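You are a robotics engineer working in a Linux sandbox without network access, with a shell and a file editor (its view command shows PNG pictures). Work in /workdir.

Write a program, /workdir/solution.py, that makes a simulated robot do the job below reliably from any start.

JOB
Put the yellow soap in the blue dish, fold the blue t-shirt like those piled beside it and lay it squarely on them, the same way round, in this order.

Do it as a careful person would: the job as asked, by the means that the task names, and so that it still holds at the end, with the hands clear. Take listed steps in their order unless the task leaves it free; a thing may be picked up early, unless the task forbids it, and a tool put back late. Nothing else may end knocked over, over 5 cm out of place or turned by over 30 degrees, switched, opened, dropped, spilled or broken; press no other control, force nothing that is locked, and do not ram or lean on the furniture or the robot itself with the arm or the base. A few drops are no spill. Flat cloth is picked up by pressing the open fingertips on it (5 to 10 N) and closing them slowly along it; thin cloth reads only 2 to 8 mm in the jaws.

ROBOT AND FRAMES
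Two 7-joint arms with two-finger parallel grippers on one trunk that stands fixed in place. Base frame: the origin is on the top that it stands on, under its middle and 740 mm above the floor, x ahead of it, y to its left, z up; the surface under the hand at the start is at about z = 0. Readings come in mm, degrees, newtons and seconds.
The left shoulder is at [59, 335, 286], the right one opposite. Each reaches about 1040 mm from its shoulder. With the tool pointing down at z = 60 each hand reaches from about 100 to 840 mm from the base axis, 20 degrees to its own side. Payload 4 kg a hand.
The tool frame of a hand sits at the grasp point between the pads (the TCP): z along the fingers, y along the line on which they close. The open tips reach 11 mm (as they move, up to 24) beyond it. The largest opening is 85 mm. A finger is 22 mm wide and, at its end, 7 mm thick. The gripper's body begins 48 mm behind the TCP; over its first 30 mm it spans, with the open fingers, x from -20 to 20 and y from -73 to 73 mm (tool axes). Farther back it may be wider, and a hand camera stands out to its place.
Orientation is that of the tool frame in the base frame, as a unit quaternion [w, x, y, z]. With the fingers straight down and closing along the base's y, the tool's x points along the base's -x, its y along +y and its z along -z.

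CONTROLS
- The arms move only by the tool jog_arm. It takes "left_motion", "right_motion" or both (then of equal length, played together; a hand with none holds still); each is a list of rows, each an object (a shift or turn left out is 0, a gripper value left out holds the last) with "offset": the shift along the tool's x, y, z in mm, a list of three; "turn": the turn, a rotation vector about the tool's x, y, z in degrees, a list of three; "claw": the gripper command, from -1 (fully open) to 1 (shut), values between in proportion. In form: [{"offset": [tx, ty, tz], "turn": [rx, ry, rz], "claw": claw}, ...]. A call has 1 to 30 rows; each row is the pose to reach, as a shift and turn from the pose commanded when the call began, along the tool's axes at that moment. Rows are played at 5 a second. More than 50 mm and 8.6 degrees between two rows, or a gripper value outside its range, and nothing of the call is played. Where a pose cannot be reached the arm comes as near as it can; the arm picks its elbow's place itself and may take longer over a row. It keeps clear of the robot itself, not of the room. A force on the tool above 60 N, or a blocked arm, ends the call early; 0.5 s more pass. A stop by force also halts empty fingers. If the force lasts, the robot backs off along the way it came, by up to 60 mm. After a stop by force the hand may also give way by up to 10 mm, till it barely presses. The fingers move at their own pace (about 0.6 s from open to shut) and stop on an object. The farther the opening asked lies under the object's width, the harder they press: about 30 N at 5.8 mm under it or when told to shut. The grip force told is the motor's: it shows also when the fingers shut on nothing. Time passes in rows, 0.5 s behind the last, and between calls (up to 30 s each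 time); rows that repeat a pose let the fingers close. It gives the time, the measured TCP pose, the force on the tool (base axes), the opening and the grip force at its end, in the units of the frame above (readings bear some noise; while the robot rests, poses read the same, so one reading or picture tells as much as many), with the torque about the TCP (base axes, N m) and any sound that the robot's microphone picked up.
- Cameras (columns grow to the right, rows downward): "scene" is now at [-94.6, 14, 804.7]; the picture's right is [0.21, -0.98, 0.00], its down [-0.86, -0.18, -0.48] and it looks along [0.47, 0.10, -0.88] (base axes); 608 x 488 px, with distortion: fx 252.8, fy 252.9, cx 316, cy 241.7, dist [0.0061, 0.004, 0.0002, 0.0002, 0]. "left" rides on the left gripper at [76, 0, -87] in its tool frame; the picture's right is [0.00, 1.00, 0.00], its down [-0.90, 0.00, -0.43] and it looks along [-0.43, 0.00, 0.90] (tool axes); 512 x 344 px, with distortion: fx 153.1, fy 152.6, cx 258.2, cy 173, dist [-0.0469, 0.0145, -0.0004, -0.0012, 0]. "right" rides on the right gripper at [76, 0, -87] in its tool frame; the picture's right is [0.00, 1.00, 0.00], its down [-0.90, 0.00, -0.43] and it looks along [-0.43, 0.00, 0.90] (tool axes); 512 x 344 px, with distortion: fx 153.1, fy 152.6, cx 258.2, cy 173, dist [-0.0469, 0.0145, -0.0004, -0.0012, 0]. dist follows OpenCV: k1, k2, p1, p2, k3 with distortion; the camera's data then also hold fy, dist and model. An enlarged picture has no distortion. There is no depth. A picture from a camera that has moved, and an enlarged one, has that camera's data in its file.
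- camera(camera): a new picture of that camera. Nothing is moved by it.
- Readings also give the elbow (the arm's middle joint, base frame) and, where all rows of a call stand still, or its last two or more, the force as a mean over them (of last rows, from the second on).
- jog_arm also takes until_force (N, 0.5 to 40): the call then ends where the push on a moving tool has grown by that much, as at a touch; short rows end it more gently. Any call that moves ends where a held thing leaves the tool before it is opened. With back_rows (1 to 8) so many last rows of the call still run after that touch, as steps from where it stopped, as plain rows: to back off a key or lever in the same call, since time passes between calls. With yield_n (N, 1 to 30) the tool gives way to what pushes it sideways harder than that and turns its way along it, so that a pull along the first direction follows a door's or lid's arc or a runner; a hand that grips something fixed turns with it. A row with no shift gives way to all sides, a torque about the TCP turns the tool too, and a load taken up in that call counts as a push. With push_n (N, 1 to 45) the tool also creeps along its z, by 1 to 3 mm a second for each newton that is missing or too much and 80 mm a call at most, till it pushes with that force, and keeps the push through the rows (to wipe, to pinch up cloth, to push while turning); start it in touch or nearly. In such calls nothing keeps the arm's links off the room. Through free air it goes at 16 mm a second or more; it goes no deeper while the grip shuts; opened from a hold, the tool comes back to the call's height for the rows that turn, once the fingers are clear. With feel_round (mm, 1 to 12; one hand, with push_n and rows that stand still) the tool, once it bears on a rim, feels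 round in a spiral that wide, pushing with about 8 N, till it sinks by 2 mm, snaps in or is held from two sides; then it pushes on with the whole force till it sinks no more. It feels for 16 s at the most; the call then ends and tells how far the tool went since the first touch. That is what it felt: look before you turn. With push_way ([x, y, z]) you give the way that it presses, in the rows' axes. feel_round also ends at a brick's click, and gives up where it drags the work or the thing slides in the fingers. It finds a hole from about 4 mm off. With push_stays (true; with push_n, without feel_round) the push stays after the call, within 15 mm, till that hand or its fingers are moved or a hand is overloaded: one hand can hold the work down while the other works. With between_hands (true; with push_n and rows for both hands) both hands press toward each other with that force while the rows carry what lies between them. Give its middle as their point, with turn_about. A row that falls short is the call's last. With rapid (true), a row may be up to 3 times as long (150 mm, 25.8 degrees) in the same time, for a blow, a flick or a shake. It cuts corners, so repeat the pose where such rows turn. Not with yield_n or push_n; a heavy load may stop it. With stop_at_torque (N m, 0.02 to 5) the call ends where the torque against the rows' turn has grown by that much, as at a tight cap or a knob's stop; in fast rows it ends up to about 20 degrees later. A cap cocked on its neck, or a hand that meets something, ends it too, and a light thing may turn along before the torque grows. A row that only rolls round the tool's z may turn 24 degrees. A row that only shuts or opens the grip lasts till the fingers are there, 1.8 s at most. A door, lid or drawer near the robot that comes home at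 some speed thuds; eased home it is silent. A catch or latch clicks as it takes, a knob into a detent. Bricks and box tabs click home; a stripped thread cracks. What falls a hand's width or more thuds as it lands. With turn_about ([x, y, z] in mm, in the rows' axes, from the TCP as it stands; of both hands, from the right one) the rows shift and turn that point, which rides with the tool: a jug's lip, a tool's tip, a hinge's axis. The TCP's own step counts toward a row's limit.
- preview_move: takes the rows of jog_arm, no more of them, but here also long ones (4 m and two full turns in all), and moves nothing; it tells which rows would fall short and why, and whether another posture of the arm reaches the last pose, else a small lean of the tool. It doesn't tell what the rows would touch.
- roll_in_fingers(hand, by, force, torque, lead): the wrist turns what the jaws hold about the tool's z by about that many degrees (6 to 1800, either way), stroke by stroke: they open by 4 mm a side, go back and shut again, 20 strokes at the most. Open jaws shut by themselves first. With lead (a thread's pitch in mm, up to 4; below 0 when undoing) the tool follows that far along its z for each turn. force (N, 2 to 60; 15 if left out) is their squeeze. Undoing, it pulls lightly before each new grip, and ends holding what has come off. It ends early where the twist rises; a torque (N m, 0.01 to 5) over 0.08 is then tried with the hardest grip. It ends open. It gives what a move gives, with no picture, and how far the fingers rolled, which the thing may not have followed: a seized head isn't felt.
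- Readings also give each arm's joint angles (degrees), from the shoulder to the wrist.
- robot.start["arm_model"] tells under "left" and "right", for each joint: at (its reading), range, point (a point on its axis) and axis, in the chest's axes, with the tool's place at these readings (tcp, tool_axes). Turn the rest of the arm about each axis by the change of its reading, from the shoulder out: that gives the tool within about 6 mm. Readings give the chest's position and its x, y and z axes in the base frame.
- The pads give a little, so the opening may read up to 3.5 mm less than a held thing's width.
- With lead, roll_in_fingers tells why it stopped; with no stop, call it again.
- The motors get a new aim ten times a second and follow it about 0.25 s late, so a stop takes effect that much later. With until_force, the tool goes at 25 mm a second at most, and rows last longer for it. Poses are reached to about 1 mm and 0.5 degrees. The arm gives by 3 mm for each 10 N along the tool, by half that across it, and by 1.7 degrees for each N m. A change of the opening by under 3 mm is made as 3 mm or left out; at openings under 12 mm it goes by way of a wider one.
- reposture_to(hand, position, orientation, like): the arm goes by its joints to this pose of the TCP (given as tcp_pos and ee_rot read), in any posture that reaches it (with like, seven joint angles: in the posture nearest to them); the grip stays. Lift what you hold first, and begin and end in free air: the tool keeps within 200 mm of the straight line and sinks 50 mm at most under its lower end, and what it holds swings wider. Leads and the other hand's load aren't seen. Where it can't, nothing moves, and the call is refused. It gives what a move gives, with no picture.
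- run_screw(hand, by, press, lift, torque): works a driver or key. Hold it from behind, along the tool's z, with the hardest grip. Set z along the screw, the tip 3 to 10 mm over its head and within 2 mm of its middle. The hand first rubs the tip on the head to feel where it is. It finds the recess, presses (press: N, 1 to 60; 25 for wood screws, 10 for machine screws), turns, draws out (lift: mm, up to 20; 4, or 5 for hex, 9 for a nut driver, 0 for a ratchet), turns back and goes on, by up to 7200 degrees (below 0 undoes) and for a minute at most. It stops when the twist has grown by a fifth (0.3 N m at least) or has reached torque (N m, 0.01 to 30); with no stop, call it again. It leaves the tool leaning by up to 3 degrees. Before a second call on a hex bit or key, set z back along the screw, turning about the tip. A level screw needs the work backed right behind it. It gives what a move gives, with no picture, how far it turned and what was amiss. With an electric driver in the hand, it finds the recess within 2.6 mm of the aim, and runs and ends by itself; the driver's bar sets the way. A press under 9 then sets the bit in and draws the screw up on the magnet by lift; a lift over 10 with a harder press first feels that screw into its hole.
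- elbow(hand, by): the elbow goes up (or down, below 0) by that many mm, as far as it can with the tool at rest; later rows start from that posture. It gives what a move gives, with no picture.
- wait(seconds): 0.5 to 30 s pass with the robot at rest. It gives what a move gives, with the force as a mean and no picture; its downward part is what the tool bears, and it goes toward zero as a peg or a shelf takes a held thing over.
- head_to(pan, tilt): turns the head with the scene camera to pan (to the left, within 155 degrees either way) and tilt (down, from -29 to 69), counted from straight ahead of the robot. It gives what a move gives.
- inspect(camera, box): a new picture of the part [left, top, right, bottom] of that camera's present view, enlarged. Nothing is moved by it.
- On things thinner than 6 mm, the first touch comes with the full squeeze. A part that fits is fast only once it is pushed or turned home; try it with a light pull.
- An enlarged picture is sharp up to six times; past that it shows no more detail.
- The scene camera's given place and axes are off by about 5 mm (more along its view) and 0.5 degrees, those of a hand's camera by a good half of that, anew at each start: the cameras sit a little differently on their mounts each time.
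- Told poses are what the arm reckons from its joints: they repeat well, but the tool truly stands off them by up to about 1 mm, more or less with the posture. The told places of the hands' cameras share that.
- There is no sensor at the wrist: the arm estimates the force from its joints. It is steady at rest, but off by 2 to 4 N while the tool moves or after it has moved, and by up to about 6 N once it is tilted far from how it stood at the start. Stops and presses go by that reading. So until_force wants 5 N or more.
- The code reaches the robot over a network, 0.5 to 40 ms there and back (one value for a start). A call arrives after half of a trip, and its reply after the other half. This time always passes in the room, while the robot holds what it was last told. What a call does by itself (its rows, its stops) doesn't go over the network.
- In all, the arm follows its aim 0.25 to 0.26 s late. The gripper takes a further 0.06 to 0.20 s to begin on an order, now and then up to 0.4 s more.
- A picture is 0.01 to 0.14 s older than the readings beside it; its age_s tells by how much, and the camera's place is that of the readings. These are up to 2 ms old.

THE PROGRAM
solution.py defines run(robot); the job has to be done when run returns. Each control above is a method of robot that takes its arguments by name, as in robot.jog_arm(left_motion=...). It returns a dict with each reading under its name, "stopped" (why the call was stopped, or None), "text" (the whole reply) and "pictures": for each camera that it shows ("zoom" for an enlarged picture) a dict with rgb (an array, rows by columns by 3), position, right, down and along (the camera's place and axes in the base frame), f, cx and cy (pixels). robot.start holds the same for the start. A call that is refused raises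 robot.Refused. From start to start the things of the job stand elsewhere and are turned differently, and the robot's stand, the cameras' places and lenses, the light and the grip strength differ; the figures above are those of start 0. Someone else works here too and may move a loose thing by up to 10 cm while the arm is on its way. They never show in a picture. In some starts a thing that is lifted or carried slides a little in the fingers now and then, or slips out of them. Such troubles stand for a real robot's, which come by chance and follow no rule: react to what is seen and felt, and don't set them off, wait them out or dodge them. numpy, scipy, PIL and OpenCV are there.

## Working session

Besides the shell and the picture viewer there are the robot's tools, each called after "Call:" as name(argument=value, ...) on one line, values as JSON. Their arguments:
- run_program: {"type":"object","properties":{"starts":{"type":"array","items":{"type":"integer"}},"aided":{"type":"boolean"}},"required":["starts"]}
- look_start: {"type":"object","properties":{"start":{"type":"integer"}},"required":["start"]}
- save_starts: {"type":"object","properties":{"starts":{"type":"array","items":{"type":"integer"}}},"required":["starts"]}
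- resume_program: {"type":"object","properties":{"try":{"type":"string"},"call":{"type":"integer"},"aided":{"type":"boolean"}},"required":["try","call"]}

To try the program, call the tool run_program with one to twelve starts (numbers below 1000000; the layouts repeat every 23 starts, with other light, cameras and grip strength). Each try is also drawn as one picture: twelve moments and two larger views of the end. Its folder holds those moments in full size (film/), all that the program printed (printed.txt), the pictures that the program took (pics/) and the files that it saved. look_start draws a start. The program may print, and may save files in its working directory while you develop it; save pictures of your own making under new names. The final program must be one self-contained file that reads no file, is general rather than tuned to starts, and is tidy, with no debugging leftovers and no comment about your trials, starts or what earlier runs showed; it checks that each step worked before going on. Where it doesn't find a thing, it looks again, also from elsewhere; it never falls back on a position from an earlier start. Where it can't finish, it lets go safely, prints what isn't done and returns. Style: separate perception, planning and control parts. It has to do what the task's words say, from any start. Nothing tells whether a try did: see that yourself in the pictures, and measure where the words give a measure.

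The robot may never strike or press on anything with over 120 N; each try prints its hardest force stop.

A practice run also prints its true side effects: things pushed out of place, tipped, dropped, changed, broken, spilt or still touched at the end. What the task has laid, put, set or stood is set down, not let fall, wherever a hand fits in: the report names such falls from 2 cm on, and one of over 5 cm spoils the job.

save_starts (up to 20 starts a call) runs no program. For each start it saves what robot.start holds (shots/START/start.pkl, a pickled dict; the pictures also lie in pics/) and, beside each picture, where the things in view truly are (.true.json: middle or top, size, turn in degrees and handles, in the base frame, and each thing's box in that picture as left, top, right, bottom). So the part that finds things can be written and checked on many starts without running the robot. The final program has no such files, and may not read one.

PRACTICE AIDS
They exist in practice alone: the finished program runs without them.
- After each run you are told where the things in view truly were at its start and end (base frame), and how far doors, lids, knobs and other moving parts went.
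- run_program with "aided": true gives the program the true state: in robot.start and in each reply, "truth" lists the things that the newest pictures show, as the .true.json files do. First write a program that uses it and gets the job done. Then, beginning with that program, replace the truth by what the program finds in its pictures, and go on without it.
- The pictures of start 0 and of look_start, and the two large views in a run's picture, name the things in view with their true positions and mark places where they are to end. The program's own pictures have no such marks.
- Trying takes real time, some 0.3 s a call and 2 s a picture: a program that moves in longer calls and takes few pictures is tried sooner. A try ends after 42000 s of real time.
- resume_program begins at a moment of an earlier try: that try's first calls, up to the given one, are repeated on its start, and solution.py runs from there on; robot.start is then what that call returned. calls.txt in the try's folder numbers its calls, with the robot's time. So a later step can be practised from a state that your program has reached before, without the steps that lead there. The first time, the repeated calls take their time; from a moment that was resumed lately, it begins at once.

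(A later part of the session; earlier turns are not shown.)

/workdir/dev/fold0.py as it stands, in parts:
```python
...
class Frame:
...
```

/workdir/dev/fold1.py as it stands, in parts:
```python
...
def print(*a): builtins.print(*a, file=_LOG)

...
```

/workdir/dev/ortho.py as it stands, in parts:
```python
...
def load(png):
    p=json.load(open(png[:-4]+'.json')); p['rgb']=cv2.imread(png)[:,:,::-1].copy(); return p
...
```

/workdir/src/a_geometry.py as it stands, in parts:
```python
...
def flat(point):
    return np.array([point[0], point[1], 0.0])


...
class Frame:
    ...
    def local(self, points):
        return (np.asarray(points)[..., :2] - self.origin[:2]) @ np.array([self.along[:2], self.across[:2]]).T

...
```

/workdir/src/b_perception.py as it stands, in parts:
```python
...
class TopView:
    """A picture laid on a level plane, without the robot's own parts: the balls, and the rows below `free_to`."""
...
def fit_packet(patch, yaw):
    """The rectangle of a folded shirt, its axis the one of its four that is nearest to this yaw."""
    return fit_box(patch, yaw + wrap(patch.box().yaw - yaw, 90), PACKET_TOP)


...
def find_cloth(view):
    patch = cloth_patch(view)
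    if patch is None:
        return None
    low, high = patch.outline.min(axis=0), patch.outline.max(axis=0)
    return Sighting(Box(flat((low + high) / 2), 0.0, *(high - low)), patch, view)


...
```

View /workdir/runs/025_start73/film.png

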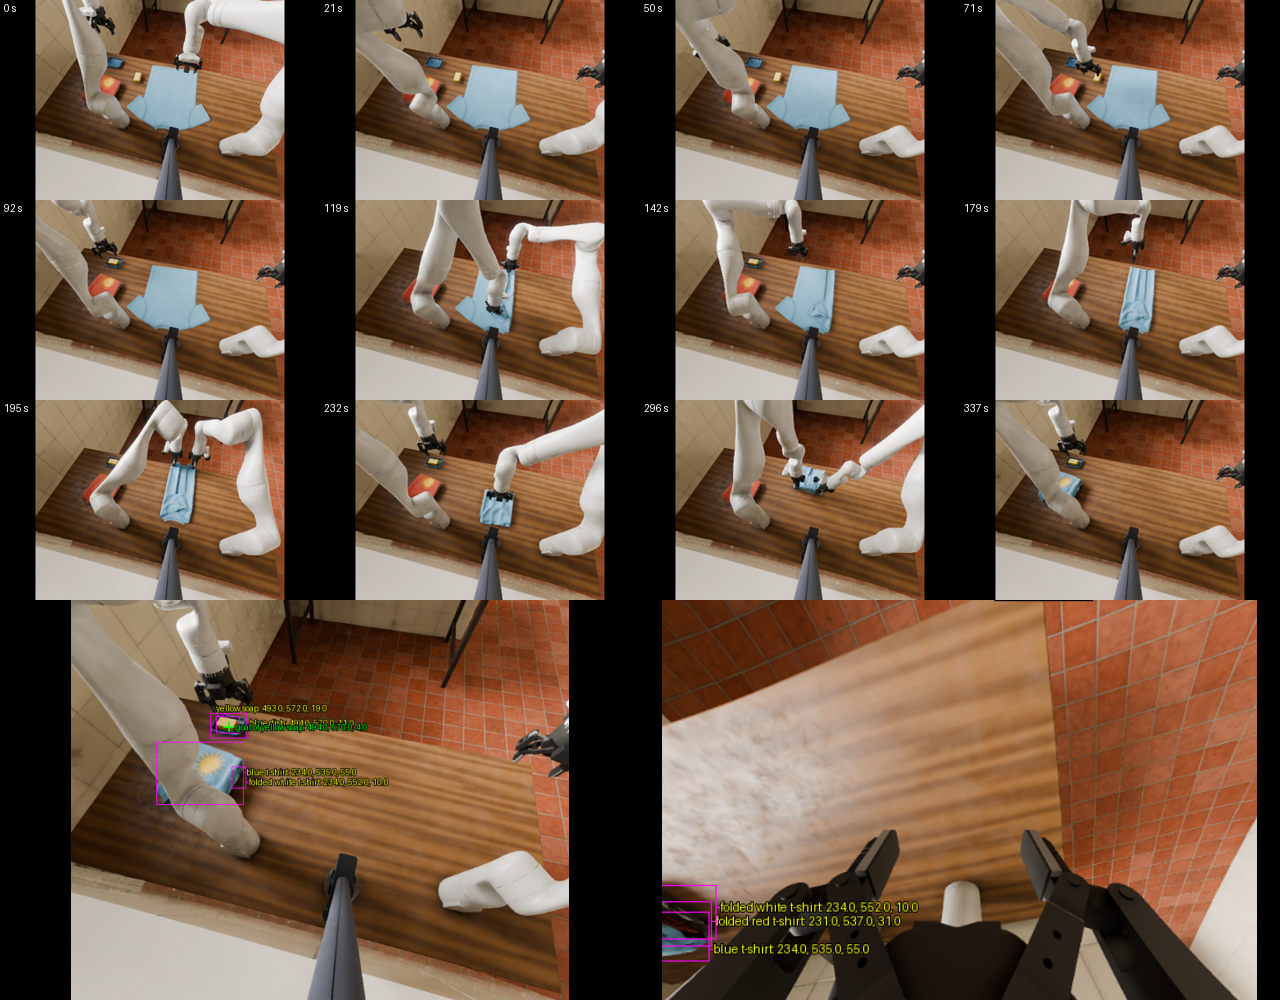

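```bash
cd /workdir; cat src/build.sh; cat dev/log.py; cat dev/o_v8.py; for d in runs/*/; do n=$(ls $d/pics 2>/dev/null | wc -l); [ $n -gt 0 ] && echo $d $n; done | head -50; ls shots | head -50; nproc
```

```text
#!/bin/sh
# build.sh [overlay]: solution.py from the parts, with a practice overlay if given
cd /workdir; cat src/a_geometry.py src/b_perception.py src/c_arms.py src/d_plans.py src/e_control.py src/f_job.py $@ > solution.py


# ---- practice overlay: logging
import time, pickle, builtins, traceback, os
T0 = time.time(); _LOG = open('log.txt', 'w', buffering=1); TRUTH = {}; STATE = {'n': 0}
def log(*a): builtins.print(*a, file=_LOG)
def rr(x): return np.round(np.asarray(x, float)).astype(int).tolist()
class Spy:
    def __init__(s, r): s.r = r; s.start = r.start; s.Refused = r.Refused
    def __getattr__(s, k):
        def call(**kw):
            STATE['n'] += 1
            try: rep = getattr(s.r, k)(**kw)
            except s.r.Refused as e:
                log(STATE['n'], k, 'REFUSED', e); raise
            for t in rep.get('truth') or []: TRUTH[t['name']] = t
            if 'clock' in rep and k != 'camera':
                hs = [h for h in HANDS if h + '_motion' in kw or kw.get('hand') == h]
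                log(STATE['n'], k[:3], f"t={rep['clock']} real={time.time()-T0:.0f}", *[f"{h[0].upper()}{rr(rep[h+'_tcp_pos'])} F{rr(rep[h+'_wrist_force'])} w={rep[h+'_grip_width']} g={rep[h+'_finger_force']}" for h in hs], f"E{round(rep['left_elbow'][0])}",
                    *[x for x in kw if 'motion' not in x and k == 'jog_arm'], rep['stopped'] or '', *[l for l in rep['text'].split('\n') if 'reach' in l or 'short' in l or 'would' in l or 'ound' in l])
            return rep
        return call
_locate = Job.locate
def locate(self, name, *a, **k):
    s = _locate(self, name, *a, **k); b = s.box
    t = TRUTH.get({'pile': 'folded red t-shirt', 'dish': 'blue dish', 'soap': 'yellow soap'}.get(name, name))
    log('SEEN', name, rr(b.origin[:2]), rr([b.yaw, b.length, b.width]), 'truth', t and {k: (rr(v) if not isinstance(v, str) else v) for k, v in t.items() if k != 'name' and not isinstance(v, dict)})
    if 't-shirt' in name:
        STATE['v'] = STATE.get('v', 0) + 1
        pickle.dump({'picture': s.view.picture, 'balls': s.view.balls, 'height': s.view.height, 'truth': dict(TRUTH), 'box': (b.origin, b.yaw)}, open(f'cloth{STATE["v"]}.pkl', 'wb'))
    return s
Job.locate = locate
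def which(robot):
    for s in range(20):
        if np.allclose(pickle.load(open(f'/workdir/shots/{s}/start.pkl', 'rb'))['left_tcp_pos'], robot.start['left_tcp_pos'], atol=1): return s
def snap(rig, name, cam='scene'):
    if 'Fake' in type(rig.robot.r).__name__: return
    p = rig.robot.camera(camera=cam)['pictures'][cam]; cv2.imwrite(f'v_{name}.png', p['rgb'][:, :, ::-1])
def zoom_at(rig, name, point, half=60, cam='scene'):
    if 'Fake' in type(rig.robot.r).__name__: return
    p = rig.robot.start['pictures'][cam]; d = point - np.array(p['position'])
    c = p['cx'] + p['f'] * (d @ p['right']) / (d @ p['along']); r = p['cy'] + p['f'] * (d @ p['down']) / (d @ p['along'])
    p = rig.robot.inspect(camera=cam, box=[max(int(c - half), 0), max(int(r - half), 0), int(c + half), int(r + half)])['pictures']['zoom']; cv2.imwrite(f'v_{name}.png', p['rgb'][:, :, ::-1])
def tips(rig): return {h: p.position + 24 * p.rotation.apply(UP) for h, p in rig.poses().items()}
def sample(rig, name, frame=None):
    T = tips(rig); mid = (T['left'] + T['right']) / 2
    zoom_at(rig, name, mid - 100 * UP, 80); t = TRUTH.get('blue t-shirt')
    F = frame or Frame(mid, azimuth(T['left'] - T['right']) - 90)
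    if t and 'neck' in t: log('SAMPLE', name, rig.readings['clock'], 'tips', *[rr([*F.local(T[h]), T[h][2]]) for h in HANDS], 'neck', rr([*F.local(np.array(t['neck'])), t['neck'][2]]), 'own', *[rr([*F.local(np.array(q)), q[2]]) for q in t['own_corners']])
_fs = find_swing
def find_swing(before, after, strip):
    a = _fs(before, after, strip); log('SWING', round(a, 2), 'neck shift', round(-math.radians(a) * 445, 1)); return a
_ph = plan_hem_fold
def plan_hem_fold(*a):
    p = _ph(*a); log('HEM', *[(rr(q.lift[-1].position), rr(q.carry[-1].position)) for q in p.values()]); return p
_ps = Job.pile_shirt
def pile_shirt(self):
    try: _ps(self)
    except Failure as e: log('FAULT', e); raise
Job.pile_shirt = pile_shirt
_run = run
def run(robot):
    try: _run(Spy(robot))
    except Exception: log(traceback.format_exc())
_cc = Job.calibrate_camera
def calibrate_camera(self):
    _cc(self); log('CAL', {h: np.round(e, 1).tolist() for h, e in self.rig.camera_errors.items()})
Job.calibrate_camera = calibrate_camera
0
1
10
11
12
13
14
15
16
17
18
19
2
3
4
5
6
7
8
9
2
```

```bash
cd /workdir
cp solution.py dev/solution_024.py; ls runs/023_start29 runs/019_start*/ | head -60; cat dev/stats.py; cat dev/o_v5.py; cat dev/cl.py; cat dev/extra.py; grep -E "SEEN blue|HEM|SWING|CAL" runs/023_start29/log.txt | cut -c1-420
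```

```text
runs/019_start0/:
calls.txt
cloth1.pkl
cloth2.pkl
cloth3.pkl
cloth4.pkl
cloth5.pkl
cloth6.pkl
film.png
log.txt
printed.txt
solution.py
v_l00.png
v_l01.png

runs/019_start1/:
calls.txt
cloth1.pkl
cloth2.pkl
cloth3.pkl
cloth4.pkl
cloth5.pkl
cloth6.pkl
film.png
log.txt
printed.txt
solution.py
v_l00.png
v_l01.png

runs/019_start10/:
calls.txt
cloth1.pkl
cloth2.pkl
cloth3.pkl
cloth4.pkl
cloth5.pkl
cloth6.pkl
film.png
log.txt
printed.txt
solution.py
v_l00.png
v_l01.png

runs/019_start11/:
calls.txt
cloth1.pkl
cloth2.pkl
cloth3.pkl
cloth4.pkl
cloth5.pkl
cloth6.pkl
film.png
log.txt
printed.txt
solution.py
v_l00.png
v_l01.png

import sys, pickle, glob, math, numpy as np, cv2
from ortho import project
def sample(p,P):
    uv=project(p,P); ok=np.isfinite(uv).all(1); uv=np.round(uv[ok]).astype(int); h,w=p['rgb'].shape[:2]
    ok=(uv[:,0]>=0)&(uv[:,0]<w)&(uv[:,1]>=0)&(uv[:,1]<185)
    im=cv2.GaussianBlur(p['rgb'].astype(np.float32),(0,0),.8)
    return im[uv[ok,1],uv[ok,0]]+4
def rect(c,yaw,a,b,z,ring=False):
    U,V=np.meshgrid(np.linspace(-a,a,21),np.linspace(-b,b,21)); m=(np.abs(U)==a)|(np.abs(V)==b) if ring else U<1e9
    U,V=U[m],V[m]; t=math.radians(yaw)
    return np.c_[c[0]+U*math.cos(t)-V*math.sin(t),c[1]+U*math.sin(t)+V*math.cos(t),U*0+z]
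def f(x):
    if len(x)==0: return ' '*33
    g=np.log(x[:,1]/x[:,0]); b=np.log(x[:,2]/x[:,0])
    return 'g%5.2f%6.2f b%5.2f%6.2f G%4d'%(*np.percentile(g,[10,90]),*np.percentile(b,[10,90]),np.median(x[:,1]))
for s in range(12):
    V=pickle.load(open(f'/workdir/runs/010_start{s}/views.pkl','rb')); T=V['shirt2'][1]
    so,di,pi,sh=T['yellow soap'],T['blue dish'],T['folded red t-shirt'],T['blue t-shirt']
    if s==0: print(so,di,pi)
    p=V['soap'][0]; o=['%2d'%s]
    o+=['soap',f(sample(p,rect(so['centre'],so['yaw'],15,28,30))),'| wood',f(sample(p,rect(so['centre'],so['yaw'],38,55,0,1))),'| shirt',f(sample(p,rect(sh['centre'],4,150,160,3)))]
    p=V['dish'][0]; o+=['| dish',f(sample(p,rect(di['centre'],di['yaw'],56,41,20,1)))]
    p=V['pile'][0]; o+=['| pile',f(sample(p,rect(pi['centre'],pi['yaw'],90,105,41,1))),'| wood',f(sample(p,rect(pi['centre'],pi['yaw'],135,150,0,1)))]
    print(*o)
V = {}
_carry = Rig.carry
def carry(self, paths):
    n = len(paths['left'])
    def part(a, b): _carry(self, {h: p[a:b] for h, p in paths.items()})
    if n != 20: return _carry(self, paths)
    for k, (a, b) in enumerate(((0, 12), (12, 20))):
        part(a, b); sample(self, f'l{k:02d}', V['job'].pile)
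Rig.carry = carry
_init = Job.__init__
def init(self, robot): _init(self, robot); V['job'] = self
Job.__init__ = init
TABLE = {0: 'A', 1: 'B', 2: 'A', 3: 'B', 6: 'A', 8: 'B', 9: 'A', 10: 'B', 11: 'A', 13: 'B', 14: 'A', 19: 'B'}
_run = run
def run(robot):
    k = which(robot); v = TABLE.get(k, 'A')
    globals().update(dict(A=dict(CREASE_ALLOWANCE=1.0, HEM_TAPER=10.0), B=dict(CREASE_ALLOWANCE=3.0, HEM_TAPER=17.0))[v])
    log(k, v)
    try: _run(Spy(robot))
    except Exception: log(traceback.format_exc())
"""cl.py RUN cols scale which(1-based, or -1 last) starts... : top views of the cloth sightings"""
import sys, pickle, glob, os
sys.path.insert(0,'/workdir/dev')
exec(open('/workdir/src/a_geometry.py').read()+open('/workdir/src/b_perception.py').read()+open('/workdir/dev/extra.py').read())
from ortho import project
def crop(p,c,yaw,z,r,s):
    F=Frame(flat(c),yaw); U,W=np.meshgrid(np.arange(r,-r,-1/s),np.arange(r,-r,-1/s),indexing='ij')
    uv=np.nan_to_num(project(p,F.origin+U[...,None]*F.along+W[...,None]*F.across+z*UP),nan=-9).astype(np.float32)
    im=cv2.remap(p['rgb'],uv[...,0],uv[...,1],cv2.INTER_CUBIC)
    return im,lambda P:tuple(int(round((r-a)*s)) for a in F.local(P)[::-1])
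if __name__=='__main__':
    run,cols,size,r=sys.argv[1],int(sys.argv[2]),int(sys.argv[3]),float(sys.argv[4]); ims=[]
    for s in sys.argv[6:]:
        fs=sorted(glob.glob(f'/workdir/runs/{run}_start{s}/cloth*.pkl'),key=lambda f:int(f.split('cloth')[-1][:-4]))
        for k in map(int,sys.argv[5].split(',')):
            if not fs or k>len(fs): continue
            D=pickle.load(open(fs[k-1 if k>0 else k],'rb')); pi=D['truth']['folded red t-shirt']; c=D['box'][0]; yaw=0
            on=np.linalg.norm(c[:2]-pi['centre'][:2])<120
            if on: c,yaw=pi['centre'],pi['yaw']-90
            im,px=crop(D['picture'],c,yaw,D['height'],r,size/2/r); im=cv2.resize(im,(size,size))
            g=im.astype(np.float32); m=np.percentile(g[size//3:2*size//3,size//3:2*size//3,1],70); im=np.clip(255*(g/m*0.8)**1.6,0,255).astype(np.uint8)
            if on:
                for q in Box(flat(c),yaw,244,215).corners(): cv2.drawMarker(im,px(q),(0,255,0),cv2.MARKER_CROSS,9)
            t=D['truth']['blue t-shirt']
            cv2.putText(im,f"{s}:{k} z{t.get('top_z','')}",(2,12),0,.45,(255,255,0)); ims.append(im)
    while len(ims)%cols: ims.append(ims[0]*0)
    cv2.imwrite('/workdir/dev/m.png',np.vstack([np.hstack(ims[i:i+cols]) for i in range(0,len(ims),cols)])[:,:,::-1])

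Box.corners = lambda s: np.array([s.point(a * s.length / 2, b * s.width / 2) for a, b in ((1, 1), (1, -1), (-1, -1), (-1, 1))])
CAL {'left': [0.1, -5.0, -0.0]}
SEEN blue t-shirt [318, 62] [0, 510, 554] truth {'centre': [301, 69, 2], 'corners': [[155, 334, 3], [194, -213, 3], [573, -94, 3], [547, 270, 2]], 'top_z': 7, 'own_corners': [[547, 270, 2], [573, -94, 3], [194, -213, 3], [155, 334, 3]], 'lies_open': 1, 'neck': [78, 54, 2]}
SEEN blue t-shirt [322, 92] [0, 500, 384] truth {'centre': [305, 45, 4], 'corners': [[168, 280, 2], [95, -94, 5], [569, -70, 13], [558, 205, 2]], 'top_z': 20, 'own_corners': [[558, 205, 2], [560, 3, 17], [175, 65, 11], [168, 280, 2]], 'lies_open': 1, 'neck': [84, 1, 2]}
SEEN blue t-shirt [323, 11] [0, 500, 224] truth {'centre': [308, 11, 6], 'corners': [[89, 99, 9], [98, -97, 9], [569, -70, 13], [563, 117, 12]], 'top_z': 31, 'own_corners': [[562, 54, 15], [561, 1, 17], [177, 56, 9], [185, -52, 16]], 'lies_open': 1, 'neck': [85, 7, 2]}
HEM ([582, 101, 38], [162, 78, 48]) ([586, -46, 38], [170, -70, 48])
SWING 0.0 neck shift -0.0
HEM ([582, 101, 38], [162, 78, 48]) ([586, -46, 38], [170, -70, 48])
SEEN blue t-shirt [238, 13] [0, 252, 220] truth {'centre': [249, 9, 11], 'corners': [[111, 85, 16], [129, -89, 13], [363, -85, 20], [342, 117, 25]], 'top_z': 36, 'own_corners': [[116, 24, 4], [125, -29, 3], [221, 59, 8], [228, -50, 11]], 'lies_open': 0, 'neck': [133, 9, 2]}
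SEEN blue t-shirt [436, 102] [0, 244, 216] truth {'centre': [425, 101, 11], 'corners': [[319, 7, 23], [550, 5, 12], [555, 178, 13], [324, 208, 18]], 'top_z': 35, 'own_corners': [[555, 66, 3], [551, 117, 4], [447, 48, 5], [452, 155, 9]], 'lies_open': 0, 'neck': [540, 84, 2]}
SEEN blue t-shirt [272, 506] [0, 268, 244] truth {'centre': [280, 504, 57], 'corners': [[137, 430, 55], [357, 397, 76], [397, 577, 73], [178, 626, 45]], 'top_z': 83, 'own_corners': [[154, 470, 53], [211, 581, 46], [211, 498, 64], [257, 538, 48]], 'lies_open': 0, 'neck': [149, 524, 43]}
```

```bash
cd /workdir; python - <<'E'
import cv2, numpy as np
ims=[]
for s in (70,72,73,75,77,78,79,84,85,86,87,88):
    im=cv2.imread(f'runs/025_start{s}/film.png')
    c=cv2.resize(im[600:1000,70:570],(500,400)); cv2.putText(c,str(s),(4,20),0,.7,(0,255,255),2); ims.append(c)
cv2.imwrite('dev/m.png',np.vstack([np.hstack(ims[i:i+4]) for i in (0,4,8)]))
E
```

```text
(no output)
```

View /workdir/dev/m.png

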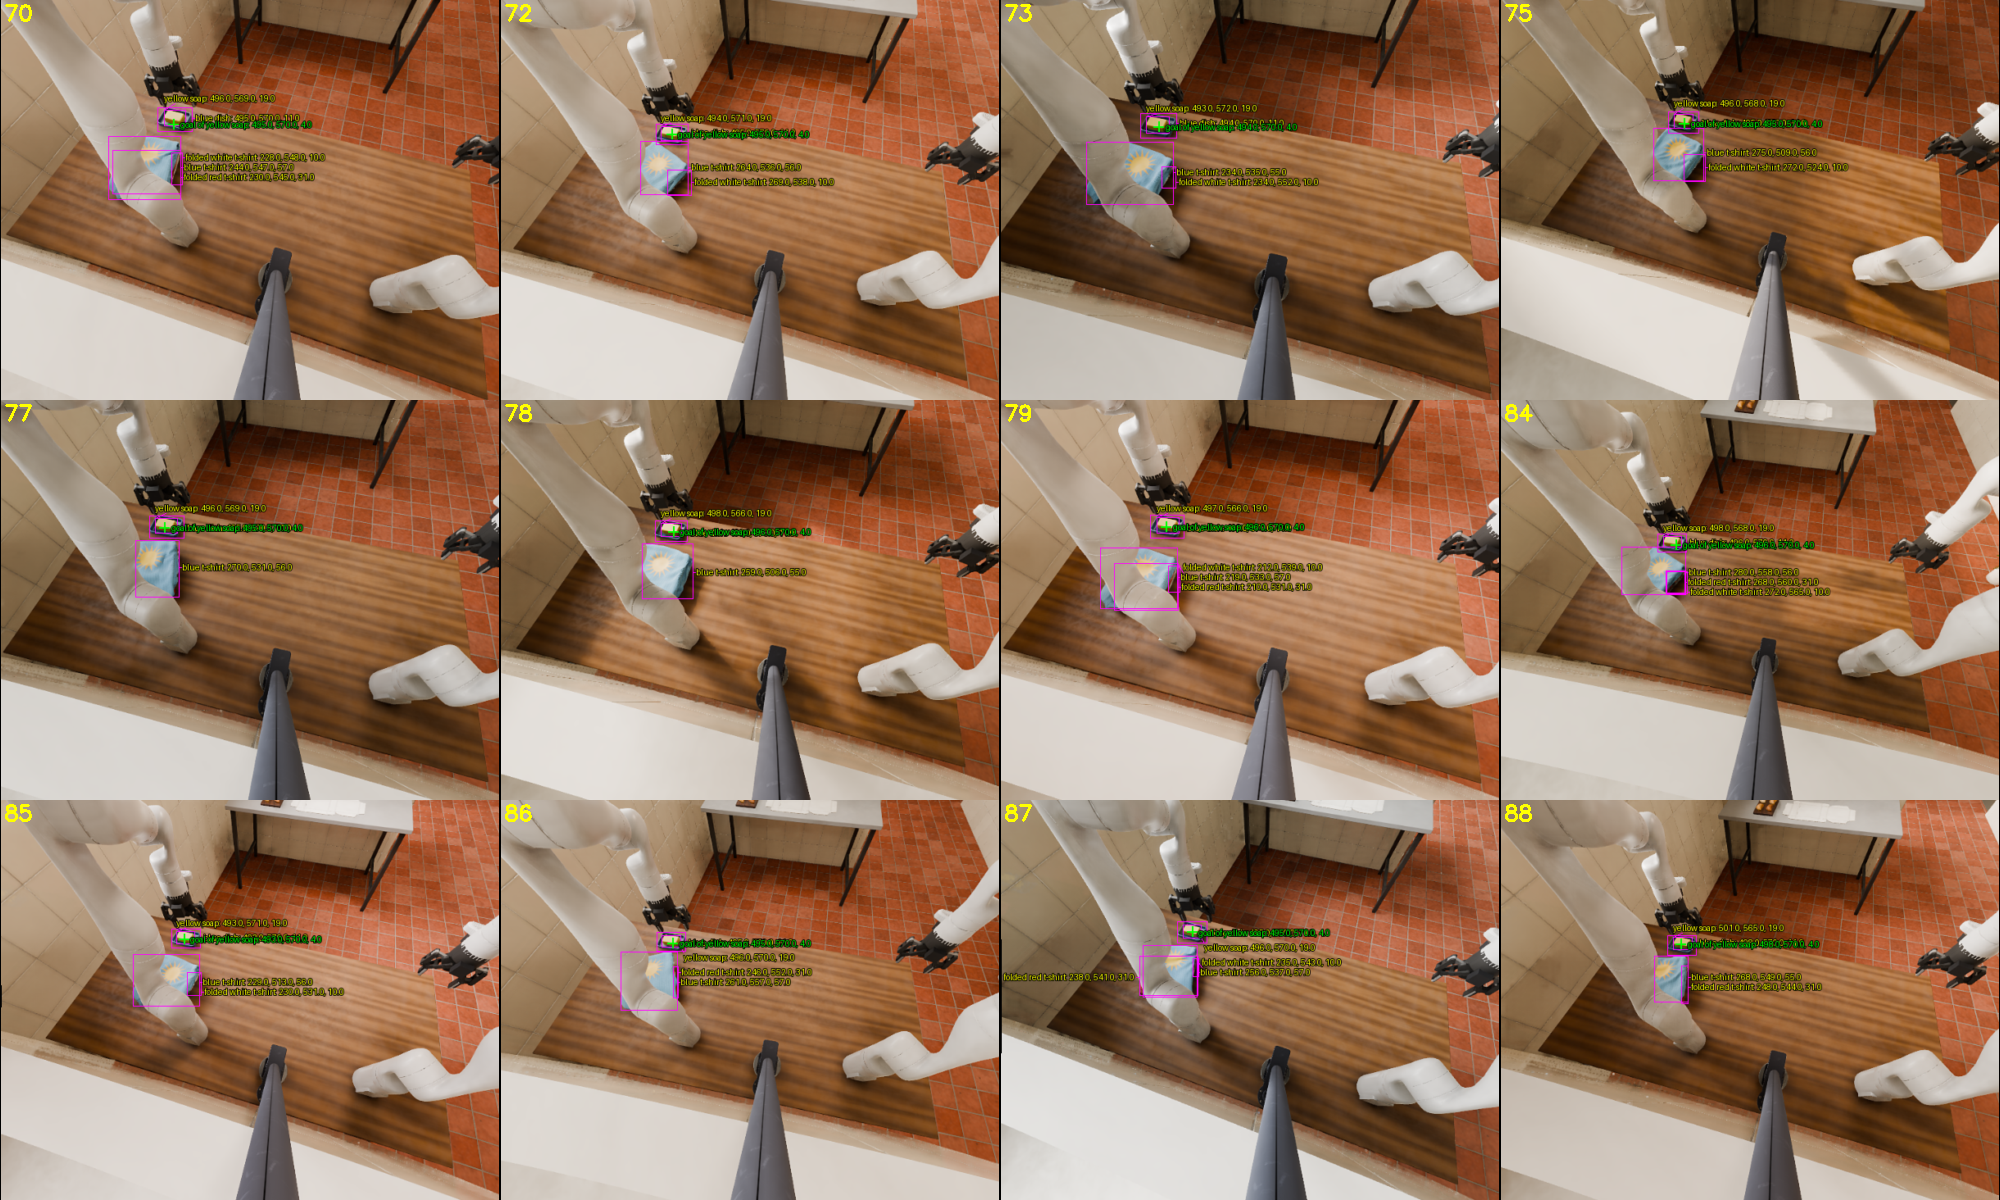

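```bash
cd /workdir; cat > dev/corn.py <<'E'
"""corn.py RUNS: hem corners and neck on the table (after the turn) and on the pile"""
import sys, glob, pickle
sys.path.insert(0,'/workdir/dev')
from cl import *
r=lambda x: np.round(x).astype(int).tolist()
def rows(run):
    for d in sorted(glob.glob(f'/workdir/runs/{run}_start*'),key=lambda d:int(d.split('start')[-1])):
        fs=sorted(glob.glob(d+'/cloth*.pkl'),key=lambda f:int(f.split('cloth')[-1][:-4]))
        if len(fs)<6: continue
        A,B=(pickle.load(open(f,'rb')) for f in (fs[4],fs[-1]))
        pi=B['truth']['folded red t-shirt']; P=Frame(flat(pi['centre']),pi['yaw']-90)
        try:
            a=find_cloth(TopView(A['picture'],A['balls'],A['height'])); b=find_cloth(TopView(B['picture'],B['balls'],B['height']))
            pa=fit_packet(a.patch,0); pb=fit_packet(b.patch,P.yaw)
        except Exception as e: print(d,e); continue
        ta,tb=A['truth']['blue t-shirt'],B['truth']['blue t-shirt']
        o=pb.local(b.patch.outline); body=o[o[:,0]>-pb.length/2]
        yield dict(s=int(d.split('start')[-1]),run=run,yaw=P.yaw,pa=pa,pb=pb,P=P,
            ca=pa.local(np.array(ta['own_corners'][:2])),na=pa.local(np.array(ta['neck'])),
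            cb=pb.local(np.array(tb['own_corners'][:2])),nb=pb.local(np.array(tb['neck'])),np_=P.local(np.array(tb['neck'])),
            stick=(-body[:,1].min()-pb.width/2, body[:,1].max()-pb.width/2),top=tb['top_z'],off=P.local(pb.origin))
if __name__=='__main__':
  for run in sys.argv[1:]:
    R=list(rows(run))
    for q in R:
        print(run,'%2d'%q['s'],'yaw%4d'%q['yaw'],'table',r([q['pa'].length,q['pa'].width]),'c',r(q['ca'][:,1]),'n%4d'%q['na'][1],'| pile',r([q['pb'].length,q['pb'].width]),'off',r(q['off']),'dyaw%3d'%(q['pb'].yaw-q['P'].yaw),'cv',r(q['cb'][:,1]),'cu',r(q['cb'][:,0]),'n',r([q['nb'][1],q['np_'][1]]),'stick',r(q['stick']),'top',round(q['top']))
    print(' mean c',r(np.mean([q['ca'][:,1] for q in R],0)),r(np.mean([q['cb'][:,1] for q in R],0)),'sd',r(np.std([q['cb'][:,1] for q in R],0)),'neck',r(np.mean([q['nb'][1] for q in R])),r(np.std([q['nb'][1] for q in R])))
E
python dev/corn.py 019 021 022 023
```

```text
019  0 yaw   5 table [236, 201] c [-25, 15] n  -3 | pile [250, 203] off [3, 3] dyaw -1 cv [-34, 37] cu [-102, -69] n [-11, -6] stick [7, 2] top 82
019  1 yaw   8 table [235, 195] c [-29, 19] n  -8 | pile [240, 205] off [10, 9] dyaw -1 cv [-57, 35] cu [-100, -77] n [-8, 3] stick [4, 4] top 84
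019  2 yaw -14 table [240, 198] c [-19, 23] n  -6 | pile [241, 213] off [4, -7] dyaw  2 cv [-54, 70] cu [-100, -87] n [-2, -14] stick [5, 6] top 84
019  3 yaw -22 table [239, 200] c [-29, 27] n -18 | pile [242, 202] off [0, -8] dyaw  2 cv [-47, 47] cu [-96, -58] n [-21, -35] stick [2, 11] top 82
019  6 yaw -15 table [240, 196] c [-26, 19] n  -2 | pile [247, 213] off [14, 3] dyaw -1 cv [-50, 47] cu [-98, -83] n [3, 10] stick [4, 3] top 85
019  8 yaw  14 table [238, 206] c [-26, 29] n -23 | pile [253, 217] off [10, -2] dyaw  0 cv [-68, 41] cu [-104, -66] n [-18, -20] stick [2, 7] top 80
019  9 yaw  -4 table [236, 204] c [-39, 16] n  -9 | pile [251, 213] off [6, 2] dyaw -3 cv [-76, 33] cu [-88, -75] n [1, 10] stick [4, 3] top 82
019 10 yaw   1 table [237, 207] c [-35, 33] n -13 | pile [256, 231] off [8, 9] dyaw -2 cv [-98, 50] cu [-90, -70] n [-5, 9] stick [8, 5] top 83
019 11 yaw   5 table [238, 207] c [-28, 54] n -13 | pile [252, 209] off [11, -3] dyaw  0 cv [-46, 56] cu [-96, -58] n [-6, -11] stick [4, 13] top 86
019 13 yaw -30 table [238, 195] c [-24, 17] n  -5 | pile [244, 211] off [1, -4] dyaw -5 cv [-73, 60] cu [-98, -77] n [2, 11] stick [5, 4] top 83
019 14 yaw  15 table [239, 200] c [-25, 33] n  -8 | pile [244, 209] off [7, 4] dyaw -3 cv [-71, 37] cu [-106, -76] n [-7, 5] stick [6, 3] top 83
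019 19 yaw  15 table [238, 207] c [-22, 47] n -16 | pile [252, 208] off [8, -9] dyaw  2 cv [-43, 67] cu [-90, -56] n [-12, -28] stick [4, 13] top 83
 mean c [-27, 28] [-60, 48] sd [17, 12] neck -7 7
021  0 yaw   5 table [238, 204] c [-32, 31] n  -7 | pile [246, 219] off [3, 3] dyaw  0 cv [-62, 82] cu [-106, -76] n [-8, -5] stick [4, 7] top 89
021  2 yaw -14 table [237, 207] c [-22, 26] n  -2 | pile [239, 229] off [2, -1] dyaw -4 cv [-84, 63] cu [-89, -95] n [3, 11] stick [12, 4] top 82
021  5 yaw  32 table [237, 198] c [-30, 29] n  -6 | pile [237, 211] off [10, -2] dyaw  1 cv [-71, 63] cu [-108, -93] n [-9, -14] stick [9, 7] top 80
021  6 yaw -15 table [239, 206] c [-33, 37] n   0 | pile [239, 212] off [10, 3] dyaw -2 cv [-63, 58] cu [-114, -103] n [3, 12] stick [5, 3] top 76
021  8 yaw  14 table [236, 199] c [-42, 17] n  -5 | pile [241, 199] off [11, 6] dyaw -2 cv [-63, 28] cu [-87, -66] n [6, 18] stick [6, 1] top 84
021 10 yaw   1 table [233, 213] c [-38, 20] n  -3 | pile [246, 229] off [12, 8] dyaw  0 cv [-80, 45] cu [-100, -91] n [2, 12] stick [7, 8] top 77
021 11 yaw   5 table [236, 207] c [-27, 36] n  -8 | pile [241, 203] off [11, 0] dyaw  0 cv [-60, 53] cu [-91, -73] n [1, 1] stick [7, 3] top 85
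021 13 yaw -30 table [236, 213] c [-44, 23] n   5 | pile [239, 218] off [0, -5] dyaw -2 cv [-66, 67] cu [-95, -98] n [9, 8] stick [6, 5] top 77
021 14 yaw  15 table [239, 207] c [-30, 25] n   0 | pile [234, 211] off [13, 2] dyaw  0 cv [-63, 57] cu [-108, -83] n [3, 4] stick [6, 6] top 85
021 16 yaw  -6 table [233, 204] c [-23, 24] n  -9 | pile [246, 218] off [3, -14] dyaw -1 cv [-78, 77] cu [-96, -71] n [13, 2] stick [8, 7] top 84
021 17 yaw  23 table [242, 206] c [-20, 30] n  -7 | pile [238, 213] off [7, 4] dyaw  2 cv [-60, 54] cu [-108, -92] n [-14, -14] stick [7, 2] top 84
021 19 yaw  15 table [241, 209] c [-29, 36] n  -8 | pile [245, 210] off [4, -5] dyaw  0 cv [-77, 47] cu [-75, -62] n [-4, -8] stick [7, 8] top 81
 mean c [-31, 28] [-69, 58] sd [8, 14] neck 0 7
022  0 yaw   5 table [240, 197] c [-14, 19] n   0 | pile [244, 205] off [2, 6] dyaw -4 cv [-42, 55] cu [-98, -79] n [-4, 10] stick [3, 2] top 85
022  2 yaw -14 table [239, 203] c [-24, 31] n  -7 | pile [237, 211] off [5, 1] dyaw -2 cv [-58, 52] cu [-106, -107] n [-1, 5] stick [10, 3] top 77
022  5 yaw  32 table [236, 198] c [-23, 21] n  -6 | pile [239, 209] off [11, -5] dyaw  4 cv [-61, 51] cu [-110, -85] n [-8, -23] stick [4, 7] top 82
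022  7 yaw  -7 table [239, 204] c [-28, 21] n  -2 | pile [241, 206] off [8, 2] dyaw -1 cv [-63, 47] cu [-90, -89] n [-2, 2] stick [8, 3] top 82
022  8 yaw  14 table [238, 186] c [-21, 21] n -11 | pile [245, 189] off [12, 9] dyaw -1 cv [-62, 40] cu [-81, -67] n [-6, 7] stick [6, 4] top 86
022 10 yaw   1 table [239, 205] c [-27, 29] n  -7 | pile [251, 223] off [9, 10] dyaw  0 cv [-70, 73] cu [-110, -73] n [-12, -1] stick [3, 11] top 88
022 11 yaw   5 table [236, 204] c [-31, 20] n   0 | pile [239, 213] off [4, 0] dyaw  1 cv [-49, 49] cu [-95, -79] n [-8, -11] stick [7, 3] top 79
022 12 yaw -23 table [247, 203] c [-37, 15] n  -1 | pile [246, 228] off [3, -5] dyaw -2 cv [-99, 51] cu [-115, -100] n [15, 15] stick [9, 6] top 81
022 13 yaw -30 table [240, 199] c [-22, 31] n   0 | pile [235, 217] off [1, -10] dyaw -4 cv [-76, 45] cu [-93, -88] n [9, 9] stick [12, 2] top 81
022 14 yaw  15 table [238, 200] c [-16, 22] n  -5 | pile [237, 208] off [7, 3] dyaw  0 cv [-56, 57] cu [-105, -84] n [-4, -3] stick [4, 7] top 81
022 16 yaw  -6 table [237, 205] c [-33, 26] n  -7 | pile [243, 227] off [2, -16] dyaw  0 cv [-56, 73] cu [-114, -70] n [-1, -18] stick [6, 6] top 84
022 17 yaw  23 table [245, 188] c [-31, 19] n  -7 | pile [242, 200] off [4, 7] dyaw  2 cv [-70, 55] cu [-108, -100] n [-9, -8] stick [3, 2] top 82
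 mean c [-26, 23] [-63, 54] sd [14, 10] neck -3 8
023 24 yaw   8 table [237, 202] c [-25, 36] n  -4 | pile [238, 213] off [13, 2] dyaw -2 cv [-50, 52] cu [-106, -77] n [-5, 2] stick [7, 4] top 81
023 26 yaw -22 table [239, 200] c [-25, 28] n   5 | pile [237, 211] off [4, -5] dyaw -1 cv [-79, 69] cu [-105, -98] n [14, 14] stick [7, 5] top 80
023 27 yaw  -8 table [242, 206] c [-19, 25] n  -1 | pile [241, 220] off [3, 3] dyaw -2 cv [-66, 38] cu [-103, -89] n [2, 10] stick [9, 5] top 80
023 28 yaw  32 table [238, 198] c [-30, 19] n   6 | pile [250, 223] off [7, 6] dyaw -2 cv [-90, 49] cu [-98, -91] n [9, 21] stick [6, 5] top 85
023 29 yaw -15 table [239, 205] c [-25, 26] n  -8 | pile [240, 212] off [6, -5] dyaw  4 cv [-59, 61] cu [-110, -74] n [-7, -21] stick [6, 6] top 83
023 31 yaw  14 table [240, 204] c [-31, 28] n  -3 | pile [247, 223] off [4, -2] dyaw  2 cv [-58, 66] cu [-94, -95] n [-2, -8] stick [9, 3] top 78
023 32 yaw  -4 table [239, 200] c [-27, 24] n  -3 | pile [248, 212] off [7, 0] dyaw  1 cv [-63, 76] cu [-73, -65] n [-1, -4] stick [4, 10] top 85
023 33 yaw   1 table [242, 200] c [-30, 30] n  -6 | pile [241, 207] off [3, 0] dyaw  1 cv [-52, 75] cu [-115, -69] n [-12, -15] stick [2, 12] top 84
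023 38 yaw -20 table [240, 198] c [-20, 31] n   0 | pile [239, 206] off [2, -3] dyaw -1 cv [-44, 65] cu [-113, -93] n [0, 1] stick [3, 5] top 81
023 39 yaw  -6 table [243, 203] c [-21, 41] n  -7 | pile [238, 215] off [0, 0] dyaw  0 cv [-50, 75] cu [-106, -85] n [-2, -2] stick [7, 9] top 82
023 41 yaw  11 table [240, 199] c [-28, 29] n  -5 | pile [242, 206] off [3, -3] dyaw  2 cv [-53, 55] cu [-113, -85] n [-5, -13] stick [3, 7] top 91
023 42 yaw  15 table [236, 203] c [-34, 26] n  -3 | pile [251, 217] off [3, 6] dyaw  0 cv [-75, 58] cu [-98, -95] n [1, 7] stick [2, 2] top 83
 mean c [-26, 29] [-61, 62] sd [13, 11] neck -1 7
```

```bash
cd /workdir; python dev/cl.py 023 4 420 170 -1 24 26 27 28 29 31 32 33 38 39 41 42; cp dev/m.png dev/m1.png; python dev/cl.py 023 4 420 170 5 24 26 27 28 29 31 32 33 38 39 41 42
```

```text
(no output)
```

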